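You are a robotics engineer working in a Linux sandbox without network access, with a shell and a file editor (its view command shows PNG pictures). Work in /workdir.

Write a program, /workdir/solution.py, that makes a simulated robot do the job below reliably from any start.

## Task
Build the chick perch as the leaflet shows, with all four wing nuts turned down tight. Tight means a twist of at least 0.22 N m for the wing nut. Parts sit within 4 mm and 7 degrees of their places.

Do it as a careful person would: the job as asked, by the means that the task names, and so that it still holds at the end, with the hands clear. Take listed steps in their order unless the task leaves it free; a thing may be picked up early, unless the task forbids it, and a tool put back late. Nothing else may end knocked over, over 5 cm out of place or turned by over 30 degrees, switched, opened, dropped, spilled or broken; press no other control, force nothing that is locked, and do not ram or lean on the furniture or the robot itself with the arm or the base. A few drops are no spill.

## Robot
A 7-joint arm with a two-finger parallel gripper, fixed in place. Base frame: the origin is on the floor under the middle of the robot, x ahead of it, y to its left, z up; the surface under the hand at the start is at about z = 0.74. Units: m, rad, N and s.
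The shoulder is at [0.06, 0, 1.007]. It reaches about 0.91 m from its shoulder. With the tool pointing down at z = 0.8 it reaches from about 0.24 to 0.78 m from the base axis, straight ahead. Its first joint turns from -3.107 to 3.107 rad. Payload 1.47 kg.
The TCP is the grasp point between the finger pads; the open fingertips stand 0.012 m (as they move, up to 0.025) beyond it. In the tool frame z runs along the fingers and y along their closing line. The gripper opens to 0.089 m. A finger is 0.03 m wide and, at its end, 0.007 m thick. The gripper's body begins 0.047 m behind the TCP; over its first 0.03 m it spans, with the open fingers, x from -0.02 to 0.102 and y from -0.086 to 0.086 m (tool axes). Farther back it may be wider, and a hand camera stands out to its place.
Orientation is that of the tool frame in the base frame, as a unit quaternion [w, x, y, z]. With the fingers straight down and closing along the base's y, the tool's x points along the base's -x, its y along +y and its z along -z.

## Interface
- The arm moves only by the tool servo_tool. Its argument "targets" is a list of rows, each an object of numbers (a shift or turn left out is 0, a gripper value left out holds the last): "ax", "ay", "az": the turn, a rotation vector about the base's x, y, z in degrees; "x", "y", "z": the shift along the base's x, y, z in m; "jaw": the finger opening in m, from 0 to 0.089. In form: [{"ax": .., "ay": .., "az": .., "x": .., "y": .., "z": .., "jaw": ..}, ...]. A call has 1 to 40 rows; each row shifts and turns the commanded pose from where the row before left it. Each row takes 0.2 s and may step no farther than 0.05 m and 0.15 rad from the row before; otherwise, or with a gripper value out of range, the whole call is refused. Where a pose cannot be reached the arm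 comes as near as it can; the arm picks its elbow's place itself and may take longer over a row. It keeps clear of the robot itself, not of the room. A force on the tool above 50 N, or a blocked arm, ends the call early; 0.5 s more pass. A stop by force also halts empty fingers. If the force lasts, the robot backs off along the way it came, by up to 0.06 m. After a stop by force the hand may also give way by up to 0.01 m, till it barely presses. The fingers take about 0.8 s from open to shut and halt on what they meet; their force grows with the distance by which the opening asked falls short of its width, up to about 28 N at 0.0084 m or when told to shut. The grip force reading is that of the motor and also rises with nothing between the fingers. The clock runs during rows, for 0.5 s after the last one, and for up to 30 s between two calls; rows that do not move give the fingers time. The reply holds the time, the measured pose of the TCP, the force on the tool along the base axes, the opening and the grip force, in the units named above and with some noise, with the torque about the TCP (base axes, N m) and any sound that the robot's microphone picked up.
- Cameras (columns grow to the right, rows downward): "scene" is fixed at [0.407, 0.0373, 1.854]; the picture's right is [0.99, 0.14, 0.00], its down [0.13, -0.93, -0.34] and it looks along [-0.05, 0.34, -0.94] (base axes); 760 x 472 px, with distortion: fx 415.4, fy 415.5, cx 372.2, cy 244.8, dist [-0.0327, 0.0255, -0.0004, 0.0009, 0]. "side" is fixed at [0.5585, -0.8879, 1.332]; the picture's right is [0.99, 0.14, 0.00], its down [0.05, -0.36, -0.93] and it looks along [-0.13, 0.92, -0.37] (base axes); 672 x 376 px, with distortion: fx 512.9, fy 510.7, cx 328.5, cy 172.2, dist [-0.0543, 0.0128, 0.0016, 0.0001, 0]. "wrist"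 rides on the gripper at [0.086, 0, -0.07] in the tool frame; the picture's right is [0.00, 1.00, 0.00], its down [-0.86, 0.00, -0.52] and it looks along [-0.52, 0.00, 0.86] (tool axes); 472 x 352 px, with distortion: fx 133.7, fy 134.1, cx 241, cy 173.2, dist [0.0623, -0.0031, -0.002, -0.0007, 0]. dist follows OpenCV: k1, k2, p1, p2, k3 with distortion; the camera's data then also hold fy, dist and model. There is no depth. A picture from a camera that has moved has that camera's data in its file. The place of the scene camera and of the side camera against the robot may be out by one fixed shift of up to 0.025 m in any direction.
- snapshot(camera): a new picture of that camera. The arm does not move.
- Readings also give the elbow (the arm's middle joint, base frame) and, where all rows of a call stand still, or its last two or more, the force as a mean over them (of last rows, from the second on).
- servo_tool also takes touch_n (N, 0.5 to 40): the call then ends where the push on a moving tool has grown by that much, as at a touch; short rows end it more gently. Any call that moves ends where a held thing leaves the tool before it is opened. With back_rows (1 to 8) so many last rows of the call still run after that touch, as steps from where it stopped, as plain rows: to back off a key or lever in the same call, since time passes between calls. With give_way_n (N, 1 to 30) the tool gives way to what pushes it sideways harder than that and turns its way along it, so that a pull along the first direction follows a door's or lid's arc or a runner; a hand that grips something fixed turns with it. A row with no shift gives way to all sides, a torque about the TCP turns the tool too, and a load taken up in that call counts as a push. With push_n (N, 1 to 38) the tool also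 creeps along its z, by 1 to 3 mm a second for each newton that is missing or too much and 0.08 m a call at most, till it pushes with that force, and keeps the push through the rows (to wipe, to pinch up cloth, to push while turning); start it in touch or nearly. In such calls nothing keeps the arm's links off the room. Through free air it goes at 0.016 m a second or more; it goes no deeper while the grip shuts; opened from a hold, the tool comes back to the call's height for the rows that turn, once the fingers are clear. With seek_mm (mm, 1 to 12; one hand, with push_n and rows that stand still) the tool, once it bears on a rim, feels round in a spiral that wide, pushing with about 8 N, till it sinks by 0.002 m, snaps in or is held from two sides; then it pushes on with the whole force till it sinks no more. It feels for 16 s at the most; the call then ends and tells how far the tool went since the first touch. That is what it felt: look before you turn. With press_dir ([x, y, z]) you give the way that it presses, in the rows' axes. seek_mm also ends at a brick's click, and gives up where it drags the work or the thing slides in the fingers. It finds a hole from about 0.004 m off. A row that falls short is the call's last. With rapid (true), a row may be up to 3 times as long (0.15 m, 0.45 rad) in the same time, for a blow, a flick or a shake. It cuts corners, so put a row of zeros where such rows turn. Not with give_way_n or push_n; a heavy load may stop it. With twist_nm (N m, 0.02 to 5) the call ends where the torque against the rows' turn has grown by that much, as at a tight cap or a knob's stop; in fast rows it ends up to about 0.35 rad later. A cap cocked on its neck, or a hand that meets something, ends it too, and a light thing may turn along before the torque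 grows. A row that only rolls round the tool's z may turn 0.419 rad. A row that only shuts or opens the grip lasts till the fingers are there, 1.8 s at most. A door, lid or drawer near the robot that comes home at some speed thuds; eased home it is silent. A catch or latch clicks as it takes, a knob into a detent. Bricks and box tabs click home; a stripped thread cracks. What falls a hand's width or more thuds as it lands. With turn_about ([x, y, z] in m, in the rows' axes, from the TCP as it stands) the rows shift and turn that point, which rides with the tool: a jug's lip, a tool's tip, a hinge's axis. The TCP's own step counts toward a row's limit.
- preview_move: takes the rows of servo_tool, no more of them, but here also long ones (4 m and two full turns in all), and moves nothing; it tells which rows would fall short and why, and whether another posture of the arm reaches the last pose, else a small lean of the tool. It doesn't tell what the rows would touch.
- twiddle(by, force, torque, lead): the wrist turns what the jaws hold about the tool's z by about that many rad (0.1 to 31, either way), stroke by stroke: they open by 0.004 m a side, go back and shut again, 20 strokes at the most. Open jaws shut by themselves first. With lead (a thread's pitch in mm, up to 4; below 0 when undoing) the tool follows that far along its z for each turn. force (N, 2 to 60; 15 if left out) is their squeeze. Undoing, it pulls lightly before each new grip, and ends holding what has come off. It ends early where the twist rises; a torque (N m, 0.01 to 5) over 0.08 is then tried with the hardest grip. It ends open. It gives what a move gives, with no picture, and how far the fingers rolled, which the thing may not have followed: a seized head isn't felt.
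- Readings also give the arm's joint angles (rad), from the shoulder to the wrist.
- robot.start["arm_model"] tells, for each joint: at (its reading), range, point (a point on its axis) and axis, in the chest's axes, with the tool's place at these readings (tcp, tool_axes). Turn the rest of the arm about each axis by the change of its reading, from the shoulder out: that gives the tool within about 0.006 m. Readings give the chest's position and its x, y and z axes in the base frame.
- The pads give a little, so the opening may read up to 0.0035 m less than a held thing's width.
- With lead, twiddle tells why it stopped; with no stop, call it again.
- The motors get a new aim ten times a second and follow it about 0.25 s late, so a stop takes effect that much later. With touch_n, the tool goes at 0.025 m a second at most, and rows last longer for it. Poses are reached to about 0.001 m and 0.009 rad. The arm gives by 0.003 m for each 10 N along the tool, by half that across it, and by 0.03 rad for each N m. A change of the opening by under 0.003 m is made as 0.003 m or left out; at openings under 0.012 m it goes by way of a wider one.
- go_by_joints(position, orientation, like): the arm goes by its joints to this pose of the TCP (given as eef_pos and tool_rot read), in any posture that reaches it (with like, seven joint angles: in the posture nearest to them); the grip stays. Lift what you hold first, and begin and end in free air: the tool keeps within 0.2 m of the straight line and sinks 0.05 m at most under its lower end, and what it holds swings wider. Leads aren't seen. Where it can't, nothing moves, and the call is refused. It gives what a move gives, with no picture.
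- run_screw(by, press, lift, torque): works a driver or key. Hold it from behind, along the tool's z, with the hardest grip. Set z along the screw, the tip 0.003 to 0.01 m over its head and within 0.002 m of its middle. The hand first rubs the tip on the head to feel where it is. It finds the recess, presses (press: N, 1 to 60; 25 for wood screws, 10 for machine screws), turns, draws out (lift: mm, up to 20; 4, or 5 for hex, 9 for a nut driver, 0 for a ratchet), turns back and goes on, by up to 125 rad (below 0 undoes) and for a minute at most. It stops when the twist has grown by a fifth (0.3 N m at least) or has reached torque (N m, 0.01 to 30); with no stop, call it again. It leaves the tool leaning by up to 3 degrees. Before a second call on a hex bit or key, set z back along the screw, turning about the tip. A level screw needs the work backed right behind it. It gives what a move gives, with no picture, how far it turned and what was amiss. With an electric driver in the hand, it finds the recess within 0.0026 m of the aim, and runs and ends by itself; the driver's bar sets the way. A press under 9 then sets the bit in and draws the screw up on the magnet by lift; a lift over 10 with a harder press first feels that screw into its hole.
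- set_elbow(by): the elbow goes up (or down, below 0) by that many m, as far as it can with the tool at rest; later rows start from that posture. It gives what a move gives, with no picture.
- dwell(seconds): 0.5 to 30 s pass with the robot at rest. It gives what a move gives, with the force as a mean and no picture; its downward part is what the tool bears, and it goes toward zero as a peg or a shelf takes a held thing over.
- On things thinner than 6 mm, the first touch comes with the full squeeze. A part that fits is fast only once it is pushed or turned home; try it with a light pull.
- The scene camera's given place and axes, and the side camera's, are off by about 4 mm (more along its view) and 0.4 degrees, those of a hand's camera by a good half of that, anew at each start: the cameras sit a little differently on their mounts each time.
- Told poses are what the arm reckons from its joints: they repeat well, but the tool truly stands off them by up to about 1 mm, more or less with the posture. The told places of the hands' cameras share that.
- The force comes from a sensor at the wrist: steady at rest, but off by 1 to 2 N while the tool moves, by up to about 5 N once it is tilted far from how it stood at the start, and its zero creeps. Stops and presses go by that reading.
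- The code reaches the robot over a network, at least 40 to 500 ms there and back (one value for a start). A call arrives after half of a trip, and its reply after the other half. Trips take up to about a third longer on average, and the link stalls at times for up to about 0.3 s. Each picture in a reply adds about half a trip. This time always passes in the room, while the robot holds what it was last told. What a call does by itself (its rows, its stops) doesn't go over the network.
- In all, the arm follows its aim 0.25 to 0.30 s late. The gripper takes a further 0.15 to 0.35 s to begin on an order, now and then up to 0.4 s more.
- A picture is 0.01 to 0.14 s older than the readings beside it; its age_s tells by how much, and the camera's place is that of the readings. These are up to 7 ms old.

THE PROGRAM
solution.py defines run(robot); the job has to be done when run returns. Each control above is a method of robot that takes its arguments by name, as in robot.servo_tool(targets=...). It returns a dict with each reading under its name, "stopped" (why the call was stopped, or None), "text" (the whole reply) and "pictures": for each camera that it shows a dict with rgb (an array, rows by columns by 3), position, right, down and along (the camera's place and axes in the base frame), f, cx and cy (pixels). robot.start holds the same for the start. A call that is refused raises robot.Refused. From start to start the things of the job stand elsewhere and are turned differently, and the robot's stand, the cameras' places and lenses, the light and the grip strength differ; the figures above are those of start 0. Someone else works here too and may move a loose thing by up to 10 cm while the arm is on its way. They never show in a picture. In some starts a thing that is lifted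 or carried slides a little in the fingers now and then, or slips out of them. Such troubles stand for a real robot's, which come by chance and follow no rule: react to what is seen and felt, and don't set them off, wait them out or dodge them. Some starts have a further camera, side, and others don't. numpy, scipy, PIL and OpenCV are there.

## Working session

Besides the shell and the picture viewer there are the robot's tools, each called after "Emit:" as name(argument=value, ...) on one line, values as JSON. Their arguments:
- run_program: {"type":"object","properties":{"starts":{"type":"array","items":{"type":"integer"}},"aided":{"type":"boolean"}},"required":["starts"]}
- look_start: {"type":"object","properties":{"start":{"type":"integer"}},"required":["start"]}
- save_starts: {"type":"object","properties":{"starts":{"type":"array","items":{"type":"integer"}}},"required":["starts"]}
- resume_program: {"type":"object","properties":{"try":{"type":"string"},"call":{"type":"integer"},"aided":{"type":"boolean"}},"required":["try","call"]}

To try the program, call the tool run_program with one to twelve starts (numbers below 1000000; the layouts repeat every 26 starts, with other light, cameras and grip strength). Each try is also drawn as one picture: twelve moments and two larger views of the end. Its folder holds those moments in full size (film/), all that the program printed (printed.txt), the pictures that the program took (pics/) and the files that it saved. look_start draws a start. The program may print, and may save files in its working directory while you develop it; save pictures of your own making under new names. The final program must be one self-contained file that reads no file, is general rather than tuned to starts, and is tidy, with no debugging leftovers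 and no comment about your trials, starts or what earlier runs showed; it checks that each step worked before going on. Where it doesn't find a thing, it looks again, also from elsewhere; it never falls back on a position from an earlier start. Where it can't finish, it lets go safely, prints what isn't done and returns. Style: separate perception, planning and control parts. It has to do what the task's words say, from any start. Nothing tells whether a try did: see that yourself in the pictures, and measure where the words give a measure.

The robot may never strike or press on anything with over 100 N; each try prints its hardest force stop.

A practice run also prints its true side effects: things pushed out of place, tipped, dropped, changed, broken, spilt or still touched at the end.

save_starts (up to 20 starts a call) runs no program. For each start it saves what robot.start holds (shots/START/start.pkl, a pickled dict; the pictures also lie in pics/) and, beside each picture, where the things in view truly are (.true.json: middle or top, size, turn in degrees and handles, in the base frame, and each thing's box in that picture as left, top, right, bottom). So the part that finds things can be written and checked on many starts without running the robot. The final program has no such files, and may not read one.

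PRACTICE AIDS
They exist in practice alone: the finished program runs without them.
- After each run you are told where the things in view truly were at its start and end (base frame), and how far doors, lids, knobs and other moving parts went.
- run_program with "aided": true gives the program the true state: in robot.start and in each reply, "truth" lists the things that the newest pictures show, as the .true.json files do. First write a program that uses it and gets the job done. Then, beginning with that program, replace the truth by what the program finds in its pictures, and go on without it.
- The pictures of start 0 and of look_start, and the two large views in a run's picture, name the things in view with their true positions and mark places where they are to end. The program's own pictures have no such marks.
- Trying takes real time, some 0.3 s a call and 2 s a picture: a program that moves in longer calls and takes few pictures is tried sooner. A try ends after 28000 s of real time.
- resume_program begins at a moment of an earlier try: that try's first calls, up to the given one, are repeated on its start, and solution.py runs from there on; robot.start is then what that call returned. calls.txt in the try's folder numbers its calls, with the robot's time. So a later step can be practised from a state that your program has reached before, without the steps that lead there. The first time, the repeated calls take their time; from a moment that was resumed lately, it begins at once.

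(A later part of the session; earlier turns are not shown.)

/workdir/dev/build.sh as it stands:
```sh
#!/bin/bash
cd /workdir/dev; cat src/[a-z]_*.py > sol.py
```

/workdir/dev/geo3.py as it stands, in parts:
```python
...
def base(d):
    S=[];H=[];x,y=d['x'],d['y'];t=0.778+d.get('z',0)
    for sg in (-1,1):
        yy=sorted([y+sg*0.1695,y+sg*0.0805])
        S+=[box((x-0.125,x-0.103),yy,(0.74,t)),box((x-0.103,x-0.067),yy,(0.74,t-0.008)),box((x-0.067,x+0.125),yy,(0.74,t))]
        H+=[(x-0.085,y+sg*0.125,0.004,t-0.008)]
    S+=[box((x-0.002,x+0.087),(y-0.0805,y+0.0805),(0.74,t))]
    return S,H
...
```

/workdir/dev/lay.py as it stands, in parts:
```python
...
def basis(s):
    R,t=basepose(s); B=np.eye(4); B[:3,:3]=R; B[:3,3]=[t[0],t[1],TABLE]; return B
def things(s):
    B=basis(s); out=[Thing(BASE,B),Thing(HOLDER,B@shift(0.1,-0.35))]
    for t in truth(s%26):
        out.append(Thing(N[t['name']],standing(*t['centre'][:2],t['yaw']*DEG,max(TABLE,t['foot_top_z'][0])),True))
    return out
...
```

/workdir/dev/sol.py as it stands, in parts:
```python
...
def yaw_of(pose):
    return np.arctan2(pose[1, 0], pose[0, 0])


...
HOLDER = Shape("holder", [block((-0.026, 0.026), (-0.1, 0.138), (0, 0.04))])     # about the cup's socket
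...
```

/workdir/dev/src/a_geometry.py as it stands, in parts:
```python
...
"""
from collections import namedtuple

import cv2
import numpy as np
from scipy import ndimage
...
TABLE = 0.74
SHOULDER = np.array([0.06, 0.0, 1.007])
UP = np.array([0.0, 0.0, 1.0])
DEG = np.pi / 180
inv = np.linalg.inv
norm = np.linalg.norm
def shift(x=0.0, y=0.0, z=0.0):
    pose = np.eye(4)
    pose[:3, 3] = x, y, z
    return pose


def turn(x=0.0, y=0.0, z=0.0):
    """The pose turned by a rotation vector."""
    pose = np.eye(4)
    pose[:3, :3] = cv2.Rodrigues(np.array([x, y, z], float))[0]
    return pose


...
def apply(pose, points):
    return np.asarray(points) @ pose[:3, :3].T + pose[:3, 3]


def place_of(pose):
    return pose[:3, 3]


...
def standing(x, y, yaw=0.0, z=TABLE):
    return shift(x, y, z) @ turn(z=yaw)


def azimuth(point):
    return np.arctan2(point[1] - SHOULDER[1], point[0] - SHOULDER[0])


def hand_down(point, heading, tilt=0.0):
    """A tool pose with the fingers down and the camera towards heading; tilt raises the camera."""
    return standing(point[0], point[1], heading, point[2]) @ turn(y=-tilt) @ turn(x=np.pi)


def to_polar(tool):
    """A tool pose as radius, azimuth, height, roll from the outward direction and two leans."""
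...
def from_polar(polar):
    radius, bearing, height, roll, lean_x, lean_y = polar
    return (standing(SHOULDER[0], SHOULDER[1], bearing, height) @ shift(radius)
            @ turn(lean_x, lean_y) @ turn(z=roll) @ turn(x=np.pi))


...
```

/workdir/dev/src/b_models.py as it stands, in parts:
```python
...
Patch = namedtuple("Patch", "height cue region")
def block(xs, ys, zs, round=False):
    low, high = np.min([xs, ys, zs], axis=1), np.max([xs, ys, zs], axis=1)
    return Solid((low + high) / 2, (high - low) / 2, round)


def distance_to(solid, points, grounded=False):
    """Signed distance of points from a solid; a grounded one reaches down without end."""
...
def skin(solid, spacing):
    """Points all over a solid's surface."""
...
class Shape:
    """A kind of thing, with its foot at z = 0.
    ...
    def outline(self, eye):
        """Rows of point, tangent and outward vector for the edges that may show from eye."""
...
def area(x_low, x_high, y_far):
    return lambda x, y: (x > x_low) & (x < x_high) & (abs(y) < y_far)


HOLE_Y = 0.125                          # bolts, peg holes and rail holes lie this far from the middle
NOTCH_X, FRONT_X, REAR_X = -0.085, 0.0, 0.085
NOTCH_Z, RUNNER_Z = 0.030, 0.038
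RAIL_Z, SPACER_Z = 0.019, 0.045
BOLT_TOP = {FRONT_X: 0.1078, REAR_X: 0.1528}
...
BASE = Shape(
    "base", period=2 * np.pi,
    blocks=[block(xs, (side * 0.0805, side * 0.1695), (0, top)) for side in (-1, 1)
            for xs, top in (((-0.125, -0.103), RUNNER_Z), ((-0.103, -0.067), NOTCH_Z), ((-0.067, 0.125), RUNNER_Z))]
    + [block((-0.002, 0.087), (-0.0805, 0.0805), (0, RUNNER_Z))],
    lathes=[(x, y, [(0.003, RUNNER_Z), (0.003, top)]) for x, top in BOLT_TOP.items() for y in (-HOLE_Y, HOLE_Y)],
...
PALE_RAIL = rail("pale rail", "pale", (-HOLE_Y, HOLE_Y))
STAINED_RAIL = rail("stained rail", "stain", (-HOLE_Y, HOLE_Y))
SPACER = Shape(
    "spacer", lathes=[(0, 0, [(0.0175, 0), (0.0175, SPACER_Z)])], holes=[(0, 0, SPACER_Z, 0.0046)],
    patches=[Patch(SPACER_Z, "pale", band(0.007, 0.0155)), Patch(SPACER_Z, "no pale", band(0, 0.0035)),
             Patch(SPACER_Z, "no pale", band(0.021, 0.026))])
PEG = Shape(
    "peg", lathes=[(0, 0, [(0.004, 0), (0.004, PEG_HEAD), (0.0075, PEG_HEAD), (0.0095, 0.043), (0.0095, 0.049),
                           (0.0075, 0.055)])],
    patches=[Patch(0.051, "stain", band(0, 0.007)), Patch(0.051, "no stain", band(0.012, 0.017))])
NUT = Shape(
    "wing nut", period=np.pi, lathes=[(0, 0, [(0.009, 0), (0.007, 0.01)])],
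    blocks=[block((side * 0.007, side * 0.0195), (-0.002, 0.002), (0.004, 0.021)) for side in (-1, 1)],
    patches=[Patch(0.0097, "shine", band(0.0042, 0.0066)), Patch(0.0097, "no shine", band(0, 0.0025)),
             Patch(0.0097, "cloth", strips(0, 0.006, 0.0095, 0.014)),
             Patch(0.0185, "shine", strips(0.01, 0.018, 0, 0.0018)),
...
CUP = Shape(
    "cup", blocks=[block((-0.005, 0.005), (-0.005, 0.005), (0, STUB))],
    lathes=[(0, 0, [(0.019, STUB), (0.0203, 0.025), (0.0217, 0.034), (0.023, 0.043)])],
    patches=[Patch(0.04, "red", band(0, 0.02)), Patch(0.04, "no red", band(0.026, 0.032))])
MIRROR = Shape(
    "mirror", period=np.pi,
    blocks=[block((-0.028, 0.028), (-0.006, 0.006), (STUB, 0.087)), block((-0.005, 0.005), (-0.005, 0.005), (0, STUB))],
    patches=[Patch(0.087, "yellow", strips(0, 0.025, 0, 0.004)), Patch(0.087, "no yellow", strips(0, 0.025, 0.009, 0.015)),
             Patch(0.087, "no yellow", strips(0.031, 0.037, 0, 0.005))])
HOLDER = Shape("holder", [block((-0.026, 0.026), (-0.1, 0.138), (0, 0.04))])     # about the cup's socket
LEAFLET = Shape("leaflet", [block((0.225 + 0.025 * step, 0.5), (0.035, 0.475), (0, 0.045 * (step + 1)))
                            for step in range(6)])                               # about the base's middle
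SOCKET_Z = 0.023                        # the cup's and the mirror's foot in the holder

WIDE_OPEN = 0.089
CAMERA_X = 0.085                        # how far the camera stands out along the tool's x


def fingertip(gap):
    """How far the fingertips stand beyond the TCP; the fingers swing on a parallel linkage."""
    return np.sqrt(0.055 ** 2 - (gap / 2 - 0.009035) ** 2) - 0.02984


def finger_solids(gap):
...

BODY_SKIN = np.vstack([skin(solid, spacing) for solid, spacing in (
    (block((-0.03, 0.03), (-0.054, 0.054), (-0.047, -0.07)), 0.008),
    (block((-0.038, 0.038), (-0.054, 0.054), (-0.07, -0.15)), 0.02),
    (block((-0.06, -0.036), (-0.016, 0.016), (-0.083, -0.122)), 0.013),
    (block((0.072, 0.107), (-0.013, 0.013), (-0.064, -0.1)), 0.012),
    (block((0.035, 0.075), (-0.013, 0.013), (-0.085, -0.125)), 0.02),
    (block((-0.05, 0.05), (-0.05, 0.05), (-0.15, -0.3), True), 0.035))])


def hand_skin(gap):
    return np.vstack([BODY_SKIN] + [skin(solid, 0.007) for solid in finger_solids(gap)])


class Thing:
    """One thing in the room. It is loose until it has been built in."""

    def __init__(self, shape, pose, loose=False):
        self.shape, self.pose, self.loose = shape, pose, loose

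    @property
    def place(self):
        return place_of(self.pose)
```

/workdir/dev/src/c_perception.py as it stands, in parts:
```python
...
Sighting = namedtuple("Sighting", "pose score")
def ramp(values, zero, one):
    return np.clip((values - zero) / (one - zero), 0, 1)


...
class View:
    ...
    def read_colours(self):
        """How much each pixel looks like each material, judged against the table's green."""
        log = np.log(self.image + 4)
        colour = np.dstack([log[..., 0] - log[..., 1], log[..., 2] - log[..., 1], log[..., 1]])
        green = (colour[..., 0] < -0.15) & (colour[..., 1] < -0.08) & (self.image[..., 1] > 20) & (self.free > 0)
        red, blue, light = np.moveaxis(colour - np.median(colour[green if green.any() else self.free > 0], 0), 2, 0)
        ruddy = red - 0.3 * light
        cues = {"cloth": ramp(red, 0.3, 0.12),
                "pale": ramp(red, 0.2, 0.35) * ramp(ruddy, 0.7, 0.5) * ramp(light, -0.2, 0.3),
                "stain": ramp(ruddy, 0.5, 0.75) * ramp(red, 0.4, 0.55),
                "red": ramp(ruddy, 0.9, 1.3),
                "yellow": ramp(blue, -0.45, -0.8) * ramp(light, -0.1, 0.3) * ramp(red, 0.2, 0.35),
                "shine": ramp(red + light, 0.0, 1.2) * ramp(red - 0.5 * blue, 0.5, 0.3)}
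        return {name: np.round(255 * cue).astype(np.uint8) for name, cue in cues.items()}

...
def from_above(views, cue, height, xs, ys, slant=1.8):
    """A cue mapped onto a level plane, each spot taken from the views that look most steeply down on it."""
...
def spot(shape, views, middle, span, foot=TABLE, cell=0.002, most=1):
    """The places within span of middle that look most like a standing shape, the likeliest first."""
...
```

```bash
cd /workdir/dev; rm -f src/collect.py; python3 - <<'E'
import re
p='src/b_models.py'; s=open(p).read()
old=s[s.index('HOLDER = Shape'):s.index('SOCKET_Z = ')]
new='''HOLDER = Shape("holder", [block((-0.026, 0.026), (-0.1, 0.138), (0, 0.04))])     # about the cup's socket
LEAFLET = Shape(                                                                 # about the middle of its foot
    "leaflet", period=2 * np.pi,
    blocks=[block((0.025 * step - 0.01, 0.2), (-0.225, 0.225), (0, 0.045 * (step + 1))) for step in range(6)],
    patches=[Patch(0.0, "cloth", area(-0.025, -0.005, 0.2)), Patch(0.02, "no cloth", area(0.004, 0.024, 0.21)),
             Patch(0.12, "paper", area(0.045, 0.09, 0.21)),
             Patch(0.06, "no paper", lambda x, y: (abs(x - 0.033) < 0.015) & (abs(abs(y) - 0.24) < 0.015))])
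ROBOT_FOOT = Shape("robot", lathes=[(0, 0, [(0.085, 0), (0.085, 0.33)])])
'''
s=s.replace(old,new)
old=s[s.index('BODY_SKIN = '):s.index('class Thing')]
new='''BODY_SKIN = np.vstack([skin(solid, spacing) for solid, spacing in (
    (block((-0.03, 0.03), (-0.054, 0.054), (-0.047, -0.07)), 0.007),
    (block((-0.038, 0.038), (-0.054, 0.054), (-0.07, -0.15)), 0.02),
    (block((-0.06, -0.036), (-0.016, 0.016), (-0.083, -0.122)), 0.013),
    (block((0.072, 0.107), (-0.013, 0.013), (-0.064, -0.1)), 0.012),
    (block((0.035, 0.075), (-0.013, 0.013), (-0.085, -0.125)), 0.02),
    (block((-0.05, 0.05), (-0.05, 0.05), (-0.15, -0.3), True), 0.035))])


@lru_cache(maxsize=None)
def hand_skin(gap):
    return np.vstack([BODY_SKIN] + [skin(solid, 0.006) for solid in finger_solids(gap)])


'''
s=s.replace(old,new)
s=s.replace('''CAMERA_X = 0.085                        # how far the camera stands out along the tool's x
''','''CAMERA = shift(0.086, 0, -0.07)         # the camera's place in the tool frame
''')
open(p,'w').write(s)
p='src/a_geometry.py'; s=open(p).read()
s=s.replace("from collections import namedtuple\n","from collections import namedtuple\nfrom functools import lru_cache\nfrom itertools import product\n")
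open(p,'w').write(s)
p='src/c_perception.py'; s=open(p).read()
s=s.replace('''"cloth": ramp(red, 0.3, 0.12),''','''"cloth": ramp(red, 0.3, 0.12) * ramp(blue, 0.5, 0.35),
                "paper": ramp(light, 0.1, 0.4) * ramp(red, 0.15, 0.3),''')
open(p,'w').write(s)
E
cat > src/d_scene.py <<'E'


LEAST_SCORE = {BASE: 0.55, LEAFLET: 0.3, PALE_RAIL: 0.6, STAINED_RAIL: 0.4, SPACER: 0.45, PEG: 0.35, NUT: 0.12,
               CUP: 0.4, MIRROR: 0.5}
KIT = {PALE_RAIL: 1, STAINED_RAIL: 2, MIRROR: 1, CUP: 1, SPACER: 6, PEG: 2, NUT: 4}


def cell_for(shape):
    """A map's cell that suits the size of a shape's features."""
    return {BASE: 0.005, LEAFLET: 0.007, PALE_RAIL: 0.003, STAINED_RAIL: 0.003, NUT: 0.0015}.get(shape, 0.002)


class Scene:
    """What is known of the table and the things on it."""

    def __init__(self):
        self.things = [Thing(ROBOT_FOOT, standing(*SHOULDER[:2]))]
        self.table = None
        self.base = None
        self.built = []

    def add(self, shape, pose, loose=False):
        self.things.append(Thing(shape, pose, loose))
        return self.things[-1]

    def without(self, *left_out):
        return [thing for thing in self.things if thing not in left_out]

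    def loose(self, shape):
        return [thing for thing in self.things if thing.loose and thing.shape is shape]

    def within_table(self, point):
        """How far a point lies inside the table's outline."""
        return cv2.pointPolygonTest(self.table, (float(point[0]), float(point[1])), True)

    def trace_table(self, views):
        steps = np.arange(-1.1, 1.1, 0.008)
        cloth = ndimage.binary_opening(from_above(views, "cloth", TABLE, steps, steps) > 0.5, iterations=2)
        labels, _ = ndimage.label(cloth)
        rows, columns = np.nonzero(labels == np.argmax(np.bincount(labels.ravel(), cloth.ravel())))
        self.table = cv2.convexHull(np.stack([steps[columns], steps[rows]], 1).astype(np.float32))

    def move_base(self, pose):
        """Puts the base, with all that is built onto it, at a new pose."""
        motion = pose @ inv(self.base.pose)
        for thing in [self.base, *self.built]:
            thing.pose = motion @ thing.pose

    def sightings(self, shape, views, middle, span, apart_from, foot=TABLE):
        """Likely places of a shape on the table that none of the given things accounts for, the best first."""
        found, taken = [], list(apart_from)
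        for pose, score in spot(shape, views, middle, span, foot, cell_for(shape), most=60):
            core = apply(pose, [0, 0, 0.8 * shape.height])
            if score > LEAST_SCORE[shape] and self.within_table(core) > -0.005 and distances(core[None], taken) > 0.004:
                found.append(Sighting(pose, score))
                taken.append(Thing(shape, pose))
        return found
E
cat > src/e_planning.py <<'E'


# ======================================================================================
# Planning
# ======================================================================================

Hold = namedtuple("Hold", "height depths offsets twists")
Grasp = namedtuple("Grasp", "tool opening cost")

ALL_ROUND = tuple(range(0, 360, 15))
RAIL_HOLD = Hold(0.011, (0.008, 0.005, 0.002), (-0.03, 0.0, 0.03), (0, 180))
HOLDS = {                               # a point of the part's axis, where in the pads it may lie, and the twists
    PALE_RAIL: RAIL_HOLD,
    STAINED_RAIL: RAIL_HOLD,
    SPACER: Hold(0.033, (0.012, 0.005), (0.0, -0.006), ALL_ROUND),
    PEG: Hold(0.046, (0.01, 0.005), (0.0, -0.006, 0.006), ALL_ROUND),
    NUT: Hold(0.008, (0.005, 0.002, 0.0), (0.0, -0.008, 0.008), (0, 180, 25, -25, 155, 205, 90, 270)),
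    CUP: Hold(0.037, (0.01, 0.006), (0.0,), ALL_ROUND),
    MIRROR: Hold(0.074, (0.012,), (0.0,), (0, 180)),
}
TILTS = (0, 15, -15, 30, -30, 42)
SPARES = (0.008, 0.005, 0.003)          # room between each open finger and the part
ROLL_LIMIT = 160 * DEG
ROOMY = 0.006                           # more clearance than this is no better for a grasp
TIGHT = 0.0012
TRAVEL_ROOM = 0.015


def stretch(tool):
    """The way from the shoulder to the wrist for a tool pose."""
    axis = tool[:3, 2]
    flange = place_of(tool) - 0.247 * axis - SHOULDER
    across = flange - (flange @ axis) * axis
    return flange - 0.076 * across / norm(across)


def in_reach(tool):
    wrist = stretch(tool)
    return norm(wrist) <= 0.632 and norm(wrist[:2]) >= 0.13 and abs(to_polar(tool)[3]) <= ROLL_LIMIT


def within_reach(polar):
    """The tool pose for a polar pose, drawn in or pushed out as far as the arm needs."""
    polar = np.array(polar)
    for _ in range(150):
        wrist = stretch(from_polar(polar))
        if norm(wrist) > 0.633:
            polar[0] -= 0.003
        elif norm(wrist[:2]) < 0.129 or polar[0] < 0.19:
            polar[0] += 0.003
        else:
            break
    return from_polar(polar)


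def room(tool, points, things):
    """How far points that ride on the tool stay from the things and the table."""
    points = apply(tool, points)
    return min(distances(points, things).min(), points[:, 2].min() - TABLE)


def crowding(clearance):
    return 3 * (max(0.0, ROOMY - clearance) / ROOMY) ** 2


def width_in(tool, thing):
    """How wide a thing is between the fingers."""
    return 2 * np.abs(apply(inv(tool) @ thing.pose, thing.shape.skin)[:, 1]).max()


def grasps(thing, things, square=False):
    """The clear ways to take a thing, the best first; square keeps the tool on the thing's axis."""
    hold, options = HOLDS[thing.shape], []
    for twist, tilt, (shallow, depth), (aside, offset) in product(
            hold.twists, TILTS, enumerate(hold.depths), enumerate(hold.offsets)):
        askew = thing.shape is NUT and twist % 180 != 0
        if square and (tilt or offset or askew or shallow):
            continue
        pads = thing.pose @ hand_down((0, 0, hold.height), twist * DEG, tilt * DEG) @ shift(-offset, 0, depth)
        if abs(pads[2, 1]) < 0.12 and pads[2, 2] < -0.65 and in_reach(pads @ shift(z=-0.024)):
            cost = (abs(tilt) + np.arccos(-pads[2, 2]) / DEG) / 40 + 0.4 * (shallow + aside) + askew + 0.2 * (tilt < 0)
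            options.append((cost + 0.1 * abs(to_polar(pads)[3]), len(options), pads))
    ready = []
    for cost, index, pads in sorted(options):
        while ready and ready[0][0] <= cost:
            yield heappop(ready)[2]
        width = width_in(pads, thing)
        tool = pads @ shift(z=-fingertip(width))
        for spare in SPARES:
            opening = round(width + 2 * spare, 3)
            clearance = room(tool, hand_skin(opening), things)
            if clearance > TIGHT:
                beside = distances(apply(tool, hand_skin(opening)), things).min()
                total = cost + crowding(min(spare, beside))
                heappush(ready, (total, (index, spare), Grasp(tool, opening, total)))
    while ready:
        yield heappop(ready)[2]


def seating(thing, grip, seats, things):
    """Of the seats a held thing may take, the tool pose for the one that suits the hand best, or None."""
    options = []
    opening = round(width_in(thing.pose @ inv(grip), thing) + 2 * SPARES[1], 3)
    for seat in seats:
        tool = seat @ inv(grip)
        if tool[2, 2] < -0.6 and in_reach(tool) and in_reach(shift(z=0.06) @ tool):
            points = apply(tool, hand_skin(opening))
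            clearance = distances(points, things).min()
            if clearance > TIGHT and points[:, 2].min() > TABLE + TIGHT:
                options.append((crowding(clearance / 2) + 0.1 * abs(to_polar(tool)[3]), len(options), seat))
    return min(options)[2] if options else None


def transfer(thing, seats, things, square=False):
    """The best grasp from which a thing can also be put onto one of the seats, or None."""
    tried = set()
    for grasp in grasps(thing, things, square):
        grip = inv(grasp.tool) @ thing.pose
        kind = tuple(np.round(grip[:3, 2:] if len(seats) > 4 else grip[:3], 3).ravel())
        if kind not in tried and seating(thing, grip, seats, things) is not None:
            return grasp
        tried.add(kind)
    return None


def travel(start, end, points, things):
    """A clear way for points on the tool: up, round the robot and down, as three lists of poses."""
    def leg(first, last):
        count = int(max(1, np.ceil(abs(last - first) / [0.025, 0.04, 0.025, 0.1, 0.09, 0.09]).max()))
        return [within_reach(first + (last - first) * step / count) for step in range(1, count + 1)]

    first, last, best = to_polar(start), to_polar(end), None
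    wanted = [min(TRAVEL_ROOM, room(pose, points, things)) - 0.001 for pose in (start, end)]
    for height in np.arange(max(first[2], last[2]), 1.17, 0.02):
        out, back = (np.array([*polar[:2], height, *polar[3:]]) for polar in (first, last))
        legs = [leg(first, out), leg(out, back), leg(back, last)[:-1] + [end]]
        lack = max(needed - room(pose, points, things)
                   for poses, needed in zip(legs, (wanted[0], TRAVEL_ROOM, wanted[1])) for pose in poses)
        if best is None or lack < best[0]:
            best = lack, legs
        if lack <= 0:
            break
    return best[1]


def viewpoint(eye, points, things):
    """A clear tool pose that brings the camera as near as may be to eye, or None."""
    options = []
    for tilt, roll in product((10, 28), (0, -45, 45, -90, 90)):
        wish = hand_down(eye, azimuth(eye) + roll * DEG, tilt * DEG) @ inv(CAMERA)
        for rise in np.arange(0, 0.2, 0.02):
            tool = within_reach(to_polar(shift(z=rise) @ wish))
            if room(tool, points, things) > TRAVEL_ROOM:
                miss = norm(place_of(tool @ CAMERA) - eye)
                options.append((miss + 0.0002 * abs(roll) + 0.0005 * tilt, len(options), tool))
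                break
        if options and min(options)[0] < 0.006:
            break
    return min(options)[2] if options else None


def survey_eyes(scene, height=0.26, spacing=0.17):
    """Places for the camera that cover the table as far as the arm reaches, to and fro."""
    eyes = []
    for lap, radius in enumerate((0.31, 0.47, 0.63, 0.78)):
        for bearing in np.arange(-1.4, 2.8, spacing / radius)[::(-1) ** lap]:
            eye = np.array([*SHOULDER[:2] + radius * np.array([np.cos(bearing), np.sin(bearing)]), TABLE + height])
            if scene.within_table(eye) > -0.01 and distances(eye[None] - 0.2 * UP, scene.things, 0.1)[0] > -0.02:
                eyes.append(eye)
    return eyes


def free_spots(scene, thing):
    """Upright poses for a thing on free parts of the table that the hand reaches well, the roomiest first."""
    spots = []
    for radius, bearing in product(np.arange(0.3, 0.63, 0.02), np.arange(-1.4, 2.8, 0.04)):
        point = np.array([*SHOULDER[:2] + radius * np.array([np.cos(bearing), np.sin(bearing)]), TABLE])
        if scene.within_table(point) > 0.06:
            spots.append(point)
    spots = np.array(spots)
    clear = distances(spots, scene.without(thing), 0.08) - 0.02 * norm(spots - thing.place, axis=1)
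    return [standing(*point[:2]) for point in spots[np.argsort(-clear)[:5]]]


def spun(seat, twists):
    return [seat @ turn(z=twist * DEG) for twist in twists]


def spiral(reach):
    """Steps on the arm's grid round a middle, the nearest first."""
    steps = [np.array(step, float) for step in product(range(-reach, reach + 1), repeat=2)]
    return sorted((step for step in steps if 0 < norm(step) < reach + 0.5), key=lambda step: (norm(step), np.arctan2(*step)))
E
cat >> src/b_models.py <<'E'


def distances(points, things, far=0.03):
    """For each point, up to far, the distance to the nearest thing; what stands counts down to the table."""
    least = np.full(len(points), far)
    for thing in things:
        local = apply(inv(thing.pose), points)
        upright = thing.pose[2, 2] > 0.98
        near = (local[:, 2] < thing.shape.height + far) & (np.hypot(*local.T[:2]) < thing.shape.radius + far)
        if near.any():
            gaps = [distance_to(solid, local[near], upright) for solid in thing.shape.solids]
            least[near] = np.min([least[near], *gaps], axis=0)
    return least
E
sed -i 's/^from itertools import product/from heapq import heappop, heappush\nfrom itertools import product/' src/a_geometry.py
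cat > pl1.py <<'E'
from lay import *
import time
def desc(g,t):
    if g is None: return 'NONE'
    grip=inv(g.tool)@t.pose
    return f"{g.cost:.1f}" + (f"/{np.arccos(-g.tool[2,2])/DEG:.0f}d" if g.tool[2,2]>-0.99 else '')
for s in range(26):
    t0=time.time()
    th=things(s); B=basis(s); th.append(Thing(ROBOT_FOOT,standing(0.06,0))); out=[]
    def do(shape,seats,square=False):
        c=[(transfer(t,seats,[o for o in th if o is not t],square),t) for t in th if t.loose and t.shape is shape]
        ok=[x for x in c if x[0]]
        if not ok and square:
            t=c[0][1]; g=next(grasps(t,[o for o in th if o is not t]),None); out.append('rel'+desc(g,t)); t.loose=False; t.pose=seats[0]; return
        g,t=min(ok,key=lambda x:x[0].cost) if ok else c[0]
        out.append(desc(g,t)); t.loose=False; t.pose=seats[0]
    do(PALE_RAIL,spun(B@shift(NOTCH_X,0,NOTCH_Z),(90,270))); out.append('|')
    for y in (-HOLE_Y,HOLE_Y): do(PEG,spun(B@shift(NOTCH_X,y,0.018),ALL_ROUND))
    out.append('|')
    for x,k,up in ((REAR_X,0,0.02),(FRONT_X,0,0),(REAR_X,1,0)):
        for y in (-HOLE_Y,HOLE_Y): do(SPACER,spun(B@shift(x,y,RUNNER_Z+k*SPACER_Z+up),ALL_ROUND))
    out.append('|')
    for x,k in ((FRONT_X,1),(REAR_X,2)): do(STAINED_RAIL,spun(B@shift(x,0,RUNNER_Z+k*SPACER_Z),(90,270)))
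    out.append('|')
    for x,y in ((FRONT_X,-HOLE_Y),(FRONT_X,HOLE_Y),(REAR_X,HOLE_Y)): do(NUT,spun(B@shift(x,y,BOLT_TOP[x]),ALL_ROUND),True)
    out.append('|')
    do(CUP,spun(B@shift(FRONT_X,0,0.085),(0,90,180,270))); do(MIRROR,spun(B@shift(REAR_X,0,0.13),(-90,)))
    print(s,*out,f"{time.time()-t0:.0f}s")
E
./build.sh; python3 pl1.py
```

```text
0 0.1 | 0.0 1.0 | 0.4 0.4 0.0 0.0 0.0 0.0 | 0.1 0.2 | 0.1 0.3 rel2.6/15d | 0.0 0.1 7s
1 0.1 | 0.0 1.3 | 0.4 0.4 0.0 0.0 0.0 0.0 | 0.1 0.2 | 0.1 0.1 rel2.3 | 0.0 0.0 6s
2 0.1 | 0.0 0.4 | 0.4 0.4 0.0 0.0 0.0 0.0 | 0.1 1.6/30d | 0.1 0.1 0.2 | 0.0 0.0 5s
3 0.1 | 0.0 0.0 | 0.4 0.4 0.0 0.0 0.0 0.8/15d | 0.2 2.2/42d | 0.1 rel1.2/15d relNONE | 0.1 0.0 6s
4 0.1 | 0.0 0.0 | 0.4 0.4 0.0 0.0 0.1 1.5/30d | 0.1 0.3 | 0.0 0.1 rel0.8 | 0.0 0.1 5s
5 0.1 | 0.0 0.6 | 0.4 0.4 0.0 0.0 0.0 0.0 | 0.1 0.1 | 0.0 0.0 0.0 | 0.0 0.0 6s
6 0.1 | 0.0 0.0 | 0.4 0.4 0.0 0.0 0.0 0.0 | 0.1 0.3 | 0.1 0.1 0.1 | 0.0 0.1 6s
7 0.1 | 0.0 0.8/15d | 0.4 0.4 0.0 0.0 0.1 0.1 | 0.1 0.2 | 0.0 0.0 rel2.2/15d | 0.0 0.0 7s
8 0.0 | 0.0 1.3/15d | 0.4 0.4 0.0 0.0 0.8/15d 1.5/30d | 0.0 0.1 | 0.0 0.0 0.1 | 0.0 0.1 5s
9 0.1 | 0.0 0.0 | 0.4 0.4 0.0 0.0 0.0 0.0 | 0.1 2.2/42d | 0.0 0.0 rel1.5/15d | 0.1 0.0 6s
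10 0.1 | 0.0 0.0 | 0.4 0.4 0.0 0.0 0.0 1.5/30d | 0.1 0.1 | 0.0 rel2.1 relNONE | 0.0 0.1 5s
11 0.1 | 0.0 0.8/15d | 0.4 0.4 0.0 0.0 0.0 0.8/15d | 0.2 1.6/30d | 0.1 rel1.4 relNONE | 0.1 0.0 6s
12 0.1 | 0.0 0.0 | 0.4 0.4 0.0 0.0 0.0 2.3/30d | 0.1 0.2 | 0.1 rel3.2 rel2.3/30d | 0.0 0.8/15d 7s
13 0.1 | 0.0 0.9 | 0.4 0.4 0.0 0.0 0.0 1.5/30d | 0.1 0.3 | 0.0 0.1 0.1 | 0.0 0.1 5s
14 0.1 | 0.0 0.1 | 0.4 0.4 0.0 0.8/15d 1.5/30d 1.5/30d | 0.1 0.2 | 0.1 0.1 0.1 | 0.0 0.0 4s
15 0.1 | 0.0 0.8/15d | 0.4 0.4 0.0 0.0 0.0 0.8/15d | 0.1 0.1 | 0.1 0.1 rel1.8 | 0.0 0.1 5s
16 0.2 | 0.8/15d 0.9 | 0.4 0.4 0.0 0.0 0.0 0.0 | 0.1 0.8/15d | 0.0 0.0 0.1 | 0.0 0.1 6s
17 0.1 | 0.0 0.0 | 0.4 0.4 0.0 0.0 0.0 0.8/15d | 0.3 1.6/30d | 0.0 0.2 rel1.2/15d | 0.1 0.0 5s
18 0.1 | 0.0 0.0 | 0.4 0.4 0.0 0.0 0.0 0.1 | 0.1 1.6/30d | 0.0 0.1 0.1 | 0.0 0.0 6s
19 0.1 | 0.0 0.0 | 0.4 0.4 0.0 0.0 0.0 0.0 | 0.1 0.1 | 0.0 0.1 0.2 | 0.0 0.1 5s
20 0.8 | 0.0 0.0 | 0.4 0.4 0.0 0.0 0.0 0.0 | 0.1 0.1 | 0.1 0.1 rel0.4 | 0.0 0.1 5s
21 0.1 | 0.0 0.8/15d | 0.4 0.4 0.0 0.0 0.0 0.8/15d | 0.1 1.6/30d | 0.0 0.1 rel2.0 | 0.0 0.1 5s
22 0.1 | 0.0 0.0 | 0.4 0.4 0.0 0.0 0.0 0.6 | 0.1 2.0/30d | 0.1 0.1 rel1.9 | 0.1 0.0 5s
23 0.1 | 0.0 0.0 | 0.4 0.4 0.0 0.0 0.0 0.4 | 1.6/30d NONE | 0.0 relNONE rel1.2/15d | 0.1 0.0 5s
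24 0.1 | 0.0 0.9 | 0.4 0.4 0.0 0.0 0.0 0.0 | 0.1 0.1 | 0.1 1.2 rel1.2/15d | 0.0 0.1 5s
25 0.8 | 0.0 0.0 | 0.4 0.4 0.0 0.0 0.6 0.8/15d | 0.1 0.1 | 0.1 0.1 relNONE | 0.0 0.1 6s
```

```bash
cd /workdir/dev; cat > pl2.py <<'E'
from lay import *
np.set_printoptions(precision=3,suppress=True)
def scan(t,others,twists,h,leans,offs):
    res=[]
    for tw,tilt,lean,off in product(twists,(0,10,20,30,42,55,-15),leans,offs):
        pads=t.pose@hand_down((0,0,0),tw*DEG,tilt*DEG)@turn(x=lean*DEG)@shift(-off,0,0)
        w=width_in(pads,t); tool=pads@shift(z=-fingertip(w)); pts=hand_skin(round(w+0.008,3))
        tool=shift(z=TABLE+0.002-apply(tool,pts)[:,2].min())@tool
        if in_reach(tool):
            c=distances(apply(tool,pts),others).min()
            if c>0.001: res.append((round(c*1e3,1),tw,tilt,lean,off))
    return res
for s in (3,10,11,23,25,12):
    th=things(s); B=basis(s)
    keep=[t for t in th if t.shape in (BASE,HOLDER,CUP,MIRROR,NUT)]
    for t in th:
        if t.shape is NUT and next(grasps(t,[o for o in keep if o is not t]),None) is None:
            r=scan(t,[o for o in keep if o is not t],range(0,360,15),0,(0,12,-12,24,-24),(0,-0.008,0.008))
            print(s,apply(inv(B),t.place)[:2],round(yaw_of(inv(B)@t.pose)/DEG),'r',round(norm((t.place-SHOULDER)[:2]),3),len(r))
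            for L in (0,12,24): print('   ',L,sorted([x for x in r if abs(x[3])==L],reverse=True)[:4])
th=things(23); B=basis(23)
for t in th:
    if t.shape is STAINED_RAIL:
        print(norm((t.place-SHOULDER)[:2]))
        r=scan(t,[o for o in th if o.shape is BASE],(0,180),0,(0,8,-8),(0,0.03,0.06,-0.03,-0.06)); print([x[1:] for x in r if x[1]==0 and x[2]<50][:14],[x[1:] for x in r if x[1]==180 and x[2]<50][:14])
E
python3 pl2.py
```

```text
3 [ 0.152 -0.443] 177 r 0.672 13
    0 [(np.float64(1.3), 315, 0, 0, 0.008)]
    12 [(np.float64(3.4), 210, -15, -12, -0.008), (np.float64(3.2), 30, 20, 12, 0.008), (np.float64(2.7), 195, -15, -12, 0), (np.float64(2.0), 30, 10, 12, 0.008)]
    24 [(np.float64(8.2), 195, -15, -24, -0.008), (np.float64(7.4), 15, 20, 24, 0.008), (np.float64(4.1), 165, 0, 24, -0.008), (np.float64(4.0), 150, 0, 24, -0.008)]
10 [ 0.145 -0.47 ] 51 r 0.75 11
    0 []
    12 [(np.float64(2.9), 0, 42, -12, 0.008), (np.float64(2.3), 0, 30, -12, 0.008)]
    24 [(np.float64(5.5), 240, 0, 24, -0.008), (np.float64(5.1), 210, -15, 24, -0.008), (np.float64(3.7), 15, 42, -24, 0.008), (np.float64(3.1), 30, 20, -24, 0.008)]
11 [ 0.124 -0.466] 164 r 0.702 28
    0 []
    12 [(np.float64(6.1), 120, -15, 12, 0), (np.float64(6.1), 105, -15, 12, -0.008), (np.float64(5.9), 285, 20, -12, 0.008), (np.float64(1.2), 300, 0, -12, 0.008)]
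    24 [(np.float64(15.9), 135, -15, 24, -0.008), (np.float64(12.4), 120, -15, 24, -0.008), (np.float64(11.7), 135, -15, 24, 0), (np.float64(9.6), 300, 20, -24, 0.008)]
23 [ 0.185 -0.466] -74 r 0.759 41
    0 []
    12 [(np.float64(9.4), 135, 42, -12, 0.008), (np.float64(8.9), 105, 55, 12, 0.008), (np.float64(7.4), 135, 30, -12, 0.008), (np.float64(5.8), 135, 42, -12, 0)]
    24 [(np.float64(14.2), 345, -15, 24, -0.008), (np.float64(12.5), 150, 42, -24, 0.008), (np.float64(10.9), 90, 55, 24, 0), (np.float64(10.8), 90, 55, 24, -0.008)]
25 [ 0.056 -0.286] -71 r 0.563 131
    0 [(np.float64(10.2), 75, 55, 0, 0.008), (np.float64(10.2), 75, 42, 0, 0.008), (np.float64(9.3), 75, 30, 0, 0.008), (np.float64(8.6), 75, 20, 0, 0.008)]
    12 [(np.float64(13.6), 60, 55, 12, 0.008), (np.float64(11.2), 60, 42, 12, 0.008), (np.float64(10.9), 75, 55, -12, 0.008), (np.float64(10.7), 75, 20, -12, 0.008)]
    24 [(np.float64(14.0), 90, 55, -24, 0.008), (np.float64(12.3), 90, 42, -24, 0.008), (np.float64(10.9), 60, 30, 24, 0.008), (np.float64(10.6), 45, 55, 24, 0.008)]
0.7365011880506371
[(0, 0, 0, -0.06), (0, 0, -8, -0.03), (0, 0, -8, -0.06), (0, 10, -8, -0.06), (0, -15, 0, 0), (0, -15, 0, -0.03), (0, -15, 0, -0.06), (0, -15, 8, -0.03), (0, -15, 8, -0.06), (0, -15, -8, 0), (0, -15, -8, 0.03), (0, -15, -8, 0.06), (0, -15, -8, -0.03), (0, -15, -8, -0.06)] [(180, 0, 0, 0.06), (180, 0, 8, 0.03), (180, 0, 8, 0.06), (180, 10, 0, 0), (180, 10, 0, 0.03), (180, 10, 0, 0.06), (180, 10, 8, 0), (180, 10, 8, 0.03), (180, 10, 8, 0.06), (180, 10, 8, -0.03), (180, 10, -8, 0.06), (180, 20, 0, 0), (180, 20, 0, 0.03), (180, 20, 0, 0.06)]
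0.7861424807247094
[(0, 10, 8, 0.06), (0, 20, 8, 0.03), (0, 20, 8, 0.06), (0, 30, 8, 0), (0, 30, 8, 0.03), (0, 30, 8, 0.06), (0, 42, 0, 0.06), (0, 42, 8, 0), (0, 42, 8, 0.03), (0, 42, 8, 0.06), (0, 42, 8, -0.03), (0, 42, 8, -0.06)] [(180, -15, -8, -0.06)]
```

```bash
cd /workdir/dev; python3 - <<'E'
p='src/e_planning.py'; s=open(p).read()
old=s[s.index('Hold = namedtuple'):s.index('SPARES =')]
new='''# A way to hold a kind of part: the point between the pads, the hand's twists about the part's axis and its tilts
# about the closing line (degrees), how deep in the pads and how far along them the point lies, and the skews
# (twist, lean) that the closing pads will straighten out. Earlier entries are better.
Hold = namedtuple("Hold", "point twists tilts depths offsets skews", defaults=[((0, 0),)])
Grasp = namedtuple("Grasp", "tool opening grip width cost")

ALL_ROUND = tuple(range(0, 360, 15))
TILTS = (0, 15, -15, 30, -30, 42)
SKEWS = ((0, 0), *product((20, -20), (0,)), *product((0, 20, -20), (12, -12)), *product((0, 20, -20), (24, -24)))
RAIL_HOLD = Hold((0, 0, 0.011), (0, 180), (0, 12, -12, 24), (0.008, 0.005, 0.002), (-0.03, 0.0, 0.03))
RAIL_END_HOLD = RAIL_HOLD._replace(tilts=(0, 15, 30), offsets=(0.0, 0.05, -0.05, 0.09, -0.09, 0.12))
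HOLDS = {                               # good for building a part in
    PALE_RAIL: [RAIL_HOLD],
    STAINED_RAIL: [RAIL_HOLD],
    SPACER: [Hold((0, 0, 0.033), ALL_ROUND, TILTS, (0.012, 0.005), (0.0, -0.006))],
    PEG: [Hold((0, 0, 0.046), ALL_ROUND, TILTS, (0.01, 0.005), (0.0, -0.006, 0.006))],
    NUT: [Hold((0, 0, 0.008), (0, 180), (0,), (0.005,), (0.0,))],
    CUP: [Hold((0, 0, 0.037), ALL_ROUND, TILTS, (0.01, 0.006), (0.0,))],
    MIRROR: [Hold((0, 0, 0.074), (0, 180), TILTS, (0.012,), (0.0,))],
}
ROUGH_HOLDS = {                         # good enough for moving a part to a better place
    **HOLDS,
    PALE_RAIL: [RAIL_END_HOLD],
    STAINED_RAIL: [RAIL_END_HOLD],
    NUT: [Hold((0, 0, 0.008), (0, 180), TILTS, (0.005, 0.002), (0.0, -0.008, 0.008), SKEWS[:3]),
          Hold((0, 0, 0.016), (90, 270), (*TILTS, 55), (0.006, 0.003), (0.0, -0.008, 0.008), SKEWS[:3]),
          *(Hold((x, 0, 0.017), (0, 180), (*TILTS, 55), (0.005,), (0.0, -0.009, 0.009), SKEWS) for x in (-0.012, 0.012))],
}
'''
s=s.replace(old,new)
old=s[s.index('def width_in'):s.index('def travel')]
new='''def width_between(pads, thing):
    """How far the fingers must open for a thing; pads is the pose of the middle between their tips."""
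    points = apply(inv(pads) @ thing.pose, thing.shape.skin)
    return 2 * np.abs(points[(abs(points[:, 0]) < 0.02) & (points[:, 2] < 0.001), 1]).max()


def grasps(thing, holds, things):
    """The clear ways to take a thing, the best first."""
    options = []
    for rank, hold in enumerate(holds):
        for twist, tilt, (shallow, depth), (aside, offset), (skew, lean) in product(
                hold.twists, hold.tilts, enumerate(hold.depths), enumerate(hold.offsets), hold.skews):
            within = shift(-offset, 0, depth)
            pads = thing.pose @ hand_down(hold.point, (twist + skew) * DEG, tilt * DEG) @ turn(x=lean * DEG) @ within
            if abs(pads[2, 1]) < 0.12 + abs(lean * DEG) and pads[2, 2] < -0.55 and in_reach(pads @ shift(z=-0.024)):
                angles = abs(tilt) + abs(skew) + 3 * abs(lean) + np.arccos(-pads[2, 2]) / DEG
                cost = angles / 40 + 0.4 * (min(rank, 2) + shallow + aside) + 0.1 * abs(to_polar(pads)[3])
                options.append((cost, len(options), pads, thing.pose @ hand_down(hold.point, twist * DEG, tilt * DEG) @ within))
    ready = []
    for cost, index, pads, square in sorted(options):
        while ready and ready[0][0] <= cost:
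            yield heappop(ready)[2]
        width = width_between(square, thing)
        back = shift(z=-fingertip(width))
        for spare in SPARES:
            opening = round(width_between(pads, thing) + 2 * spare, 3)
            points = apply(pads @ back, hand_skin(opening))
            lowest = min(points[:, 2].min(), apply(pads @ back, hand_skin(round(width, 3)))[:, 2].min())
            if lowest > TABLE + TIGHT and (clearance := distances(points, things).min()) > TIGHT:
                total = cost + crowding(min(spare, clearance))
                grasp = Grasp(pads @ back, opening, inv(square @ back) @ thing.pose, width, total)
                heappush(ready, (total, (index, spare), grasp))
    while ready:
        yield heappop(ready)[2]


def seating(grip, width, seats, things):
    """Of the poses that a held thing may take, the one that suits the hand best, or None."""
    options = []
    for seat in seats:
        tool = seat @ inv(grip)
        if tool[2, 2] < -0.55 and in_reach(tool) and in_reach(shift(z=0.06) @ tool):
            points = apply(tool, hand_skin(round(width + 2 * SPARES[1], 3)))
            clearance = distances(points, things).min()
            if clearance > TIGHT and points[:, 2].min() > TABLE:
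                options.append((crowding(clearance / 2) + 0.1 * abs(to_polar(tool)[3]), len(options), seat))
    return min(options)[2] if options else None


def transfer(thing, holds, seats, things, shunned=()):
    """The best grasp from which a thing can also be put onto one of the seats, or None."""
    tried = set()
    for grasp in grasps(thing, holds, things):
        if any(norm(grasp.tool - tool) < 0.3 for tool in shunned):
            continue
        kind = tuple(np.round(grasp.grip[:3, 2:] if len(seats) > 4 else grasp.grip[:3], 3).ravel())
        if kind not in tried and seating(grasp.grip, grasp.width, seats, things) is not None:
            return grasp
        tried.add(kind)
    return None


'''
s=s.replace(old,new)
old=s[s.index('def free_spots'):s.index('def spun')]
new='''def free_spot(scene, thing):
    """An upright pose for a thing on a free part of the table that the hand reaches well."""
    spots = [standing(*SHOULDER[:2], bearing) @ standing(radius, 0, twist, 0)
             for radius, bearing, twist in product(np.arange(0.3, 0.63, 0.02), np.arange(-1.4, 2.8, 0.04), (0, 0.8, -0.8))]
    spine = np.linspace(-1, 1, 9)[:, None] * [thing.shape.radius, 0, 0]
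    spots = [pose for pose in spots if min(map(scene.within_table, apply(pose, spine[::8]))) > 0.04]
    clear = distances(np.vstack([apply(pose, spine) for pose in spots]), scene.without(thing), 0.07)
    errands = norm([place_of(pose) - thing.place for pose in spots], axis=1)
    return spots[np.argmax(clear.reshape(len(spots), -1).min(1) - 0.02 * errands)]


'''
s=s.replace(old,new)
open(p,'w').write(s)
E
cat > pl1.py <<'E'
from lay import *
import time,sys
def desc(g,t):
    if g is None: return 'NONE'
    return f"{g.cost:.1f}" + (f"/{np.arccos(-g.tool[2,2])/DEG:.0f}d" if g.tool[2,2]>-0.99 else '')+(f"w{g.width*1e3:.0f}" if t.shape is NUT and abs(g.width-0.016)>0.002 else '')
for s in (map(int,sys.argv[1:]) if sys.argv[1:] else range(26)):
    t0=time.time()
    th=things(s); B=basis(s); th.append(Thing(ROBOT_FOOT,standing(0.06,0))); out=[]
    def do(shape,seats):
        c=[(transfer(t,HOLDS[shape],seats,[o for o in th if o is not t]),t) for t in th if t.loose and t.shape is shape]
        ok=[x for x in c if x[0]]
        if not ok:
            t=c[0][1]; g=next(grasps(t,ROUGH_HOLDS[shape],[o for o in th if o is not t]),None); out.append('rel'+desc(g,t)); t.loose=False; t.pose=seats[0]; return
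        g,t=min(ok,key=lambda x:x[0].cost)
        if g.cost>0.5: out.append(desc(g,t))
        t.loose=False; t.pose=seats[0]
    do(PALE_RAIL,spun(B@shift(NOTCH_X,0,NOTCH_Z),(90,270))); out.append('|')
    for y in (-HOLE_Y,HOLE_Y): do(PEG,spun(B@shift(NOTCH_X,y,0.018),ALL_ROUND))
    out.append('|')
    for x,k,up in ((REAR_X,0,0.02),(FRONT_X,0,0),(REAR_X,1,0)):
        for y in (-HOLE_Y,HOLE_Y): do(SPACER,spun(B@shift(x,y,RUNNER_Z+k*SPACER_Z+up),ALL_ROUND))
    out.append('|')
    for x,k in ((FRONT_X,1),(REAR_X,2)): do(STAINED_RAIL,spun(B@shift(x,0,RUNNER_Z+k*SPACER_Z),(90,270)))
    out.append('|')
    for x,y in ((FRONT_X,-HOLE_Y),(FRONT_X,HOLE_Y),(REAR_X,HOLE_Y)): do(NUT,spun(B@shift(x,y,BOLT_TOP[x]),ALL_ROUND))
    out.append('|')
    do(CUP,spun(B@shift(FRONT_X,0,0.085),(0,90,180,270))); do(MIRROR,spun(B@shift(REAR_X,0,0.13),(-90,)))
    print(s,*out,f"{time.time()-t0:.0f}s")
E
./build.sh; python3 pl1.py
```

```text
0 | 1.0 | | | rel1.4/15dw39 | 6s
1 | 1.3 | | | rel0.8w39 | 6s
2 | | | 1.3/24d | | 4s
3 | | 0.8/15d | rel2.1 | rel1.2/15d rel1.2w4 | 5s
4 | | 1.5/30d | | rel0.6 | 4s
5 | 0.6 | | | | 5s
6 | | | | | 5s
7 | 0.8/15d | | | rel0.9w39 | 5s
8 | 1.3/15d | 0.8/15d 1.5/30d | | | 4s
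9 | | | 2.5/24d | rel0.9w39 | 5s
10 | | 1.5/30d | | rel1.2/15dw39 rel3.5/32dw4 | 4s
11 | 0.8/15d | 0.8/15d | 2.5/24d | rel0.8w39 rel1.5w39 | 4s
12 | | 2.3/30d | | rel1.4w4 rel2.3/30d | 0.8/15d 5s
13 | 0.9 | 1.5/30d | | | 4s
14 | | 0.8/15d 1.5/30d 1.5/30d | | | 4s
15 | 0.8/15d | 0.8/15d | | rel1.1w4 | 4s
16 | 0.8/15d 0.9 | | 1.3/24d | | 5s
17 | | 0.8/15d | 2.5/24d | rel1.2/15dw39 | 4s
18 | | | 1.7/24d | | 5s
19 | | | | | 4s
20 0.8 | | | | rel0.4 | 4s
21 | 0.8/15d | 0.8/15d | 1.3/24d | rel0.6w39 | 4s
22 | | 0.6 | 2.5/24d | rel0.5w39 | 5s
23 | | | 1.3/24d relNONE | rel2.5/15dw39 rel1.2/15d | 5s
24 | 0.9 | | | 1.2 rel1.2/15d | 6s
25 0.8 | | 0.6 0.8/15d | | rel1.7w39 | 5s
```

```bash
cd /workdir/dev; python3 - <<'E'
p='src/e_planning.py'; s=open(p).read()
old=s[s.index('# A way to hold'):s.index('SPARES =')]
new='''# A way to hold a kind of part. The hand twists about the part's axis and tilts about its own closing line (degrees);
# it aims at a height and a station along the part, which lie at a depth and an offset in the pads. Skews are
# further twists and leans that the closing pads straighten out. Earlier entries are better.
Hold = namedtuple("Hold", "height twists tilts depths offsets stations skews", defaults=[(0.0,), (0.0,), ((0, 0),)])
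Grasp = namedtuple("Grasp", "tool opening grip width cost")

ALL_ROUND = tuple(range(0, 360, 15))
TILTS = (0, 15, -15, 30, -30, 42)
SKEWS = tuple((twist, lean) for lean in (0, 12, -12, 24, -24) for twist in (0, 20, -20))
RAIL_HOLD = Hold(0.011, (0, 180), (0, 12, -12, 24), (0.008, 0.005, 0.002), stations=(0.03, 0.0, -0.03))
RAIL_END_HOLD = RAIL_HOLD._replace(stations=(0.0, -0.05, 0.05, -0.09, 0.09, -0.12))
HOLDS = {                               # good for building a part in
    PALE_RAIL: [RAIL_HOLD],
    STAINED_RAIL: [RAIL_HOLD],
    SPACER: [Hold(0.033, ALL_ROUND, TILTS, (0.012, 0.005), (0.0, -0.006))],
    PEG: [Hold(0.046, ALL_ROUND, TILTS, (0.01, 0.005), (0.0, -0.006, 0.006))],
    NUT: [Hold(0.008, (0, 180), (0,), (0.005,))],
    CUP: [Hold(0.037, ALL_ROUND, TILTS, (0.01, 0.006))],
    MIRROR: [Hold(0.074, (0, 180), TILTS, (0.012,))],
}
ROUGH_HOLDS = {                         # good enough for moving a part to a better place
    **HOLDS,
    PALE_RAIL: [RAIL_END_HOLD],
    STAINED_RAIL: [RAIL_END_HOLD],
    NUT: [Hold(0.008, (0, 180), TILTS, (0.005, 0.002), (0.0, -0.008, 0.008), skews=SKEWS[:3]),
          Hold(0.017, (0, 180), (*TILTS, 55), (0.005,), (0.0, -0.009, 0.009), (-0.012, 0.012), SKEWS),
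          Hold(0.016, (90, 270), (*TILTS, 55), (0.006, 0.003), (0.0, -0.008, 0.008), skews=SKEWS[:3])],
}
'''
s=s.replace(old,new)
old=s[s.index('    options = []\n    for rank, hold'):s.index('    ready = []')]
new='''    options = []
    for rank, hold in enumerate(holds):
        for twist, tilt, (skew, lean), *choices in product(
                hold.twists, hold.tilts, hold.skews, *map(enumerate, (hold.depths, hold.offsets, hold.stations))):
            ranks, (depth, offset, station) = zip(*choices)
            aim, within = thing.pose @ turn(z=twist * DEG) @ shift(station, 0, hold.height), shift(-offset, 0, depth)
            pads = aim @ hand_down((0, 0, 0), skew * DEG, tilt * DEG) @ turn(x=lean * DEG) @ within
            if abs(pads[2, 1]) < 0.12 + abs(lean * DEG) and pads[2, 2] < -0.55 and in_reach(pads @ shift(z=-0.024)):
                angles = abs(tilt) + abs(skew) + 3 * abs(lean) + np.arccos(-pads[2, 2]) / DEG
                cost = angles / 40 + 0.4 * (rank + sum(ranks)) + 0.1 * abs(to_polar(pads)[3])
                options.append((cost, len(options), pads, aim @ hand_down((0, 0, 0), 0, tilt * DEG) @ within))
'''
s=s.replace(old,new)
open(p,'w').write(s)
E
./build.sh; python3 pl1.py 2 3 9 10 11 12 16 17 18 21 22 23 25
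```

```text
2 | | | 1.2/12d | | 5s
3 | | 0.8/15d | 2.9/24d | rel1.2/15d rel1.2w4 | 5s
9 | | | 2.5/24d | rel1.1w4 | 6s
10 | | 1.5/30d | | rel1.3/15dw4 rel3.1/32dw4 | 5s
11 | 0.8/15d | 0.8/15d | 2.5/24d | rel1.2w39 rel1.9w39 | 5s
12 | | 2.3/30d | | rel1.4w4 rel1.9/30dw4 | 0.8/15d 6s
16 | 0.8/15d 0.9 | | 1.2/12d | | 6s
17 | | 0.8/15d | 2.5/24d | rel1.2/15d | 5s
18 | | | 1.2/12d | | 6s
21 | 0.8/15d | 0.8/15d | 1.2/12d | rel1.0w39 | 5s
22 | | 0.6 | 2.5/24d | rel0.9w39 | 5s
23 | | | 1.2/12d rel3.3/24d | rel2.6/15d rel1.2/15d | 5s
25 0.8 | | 0.6 0.8/15d | | rel2.0w4 | 5s
```

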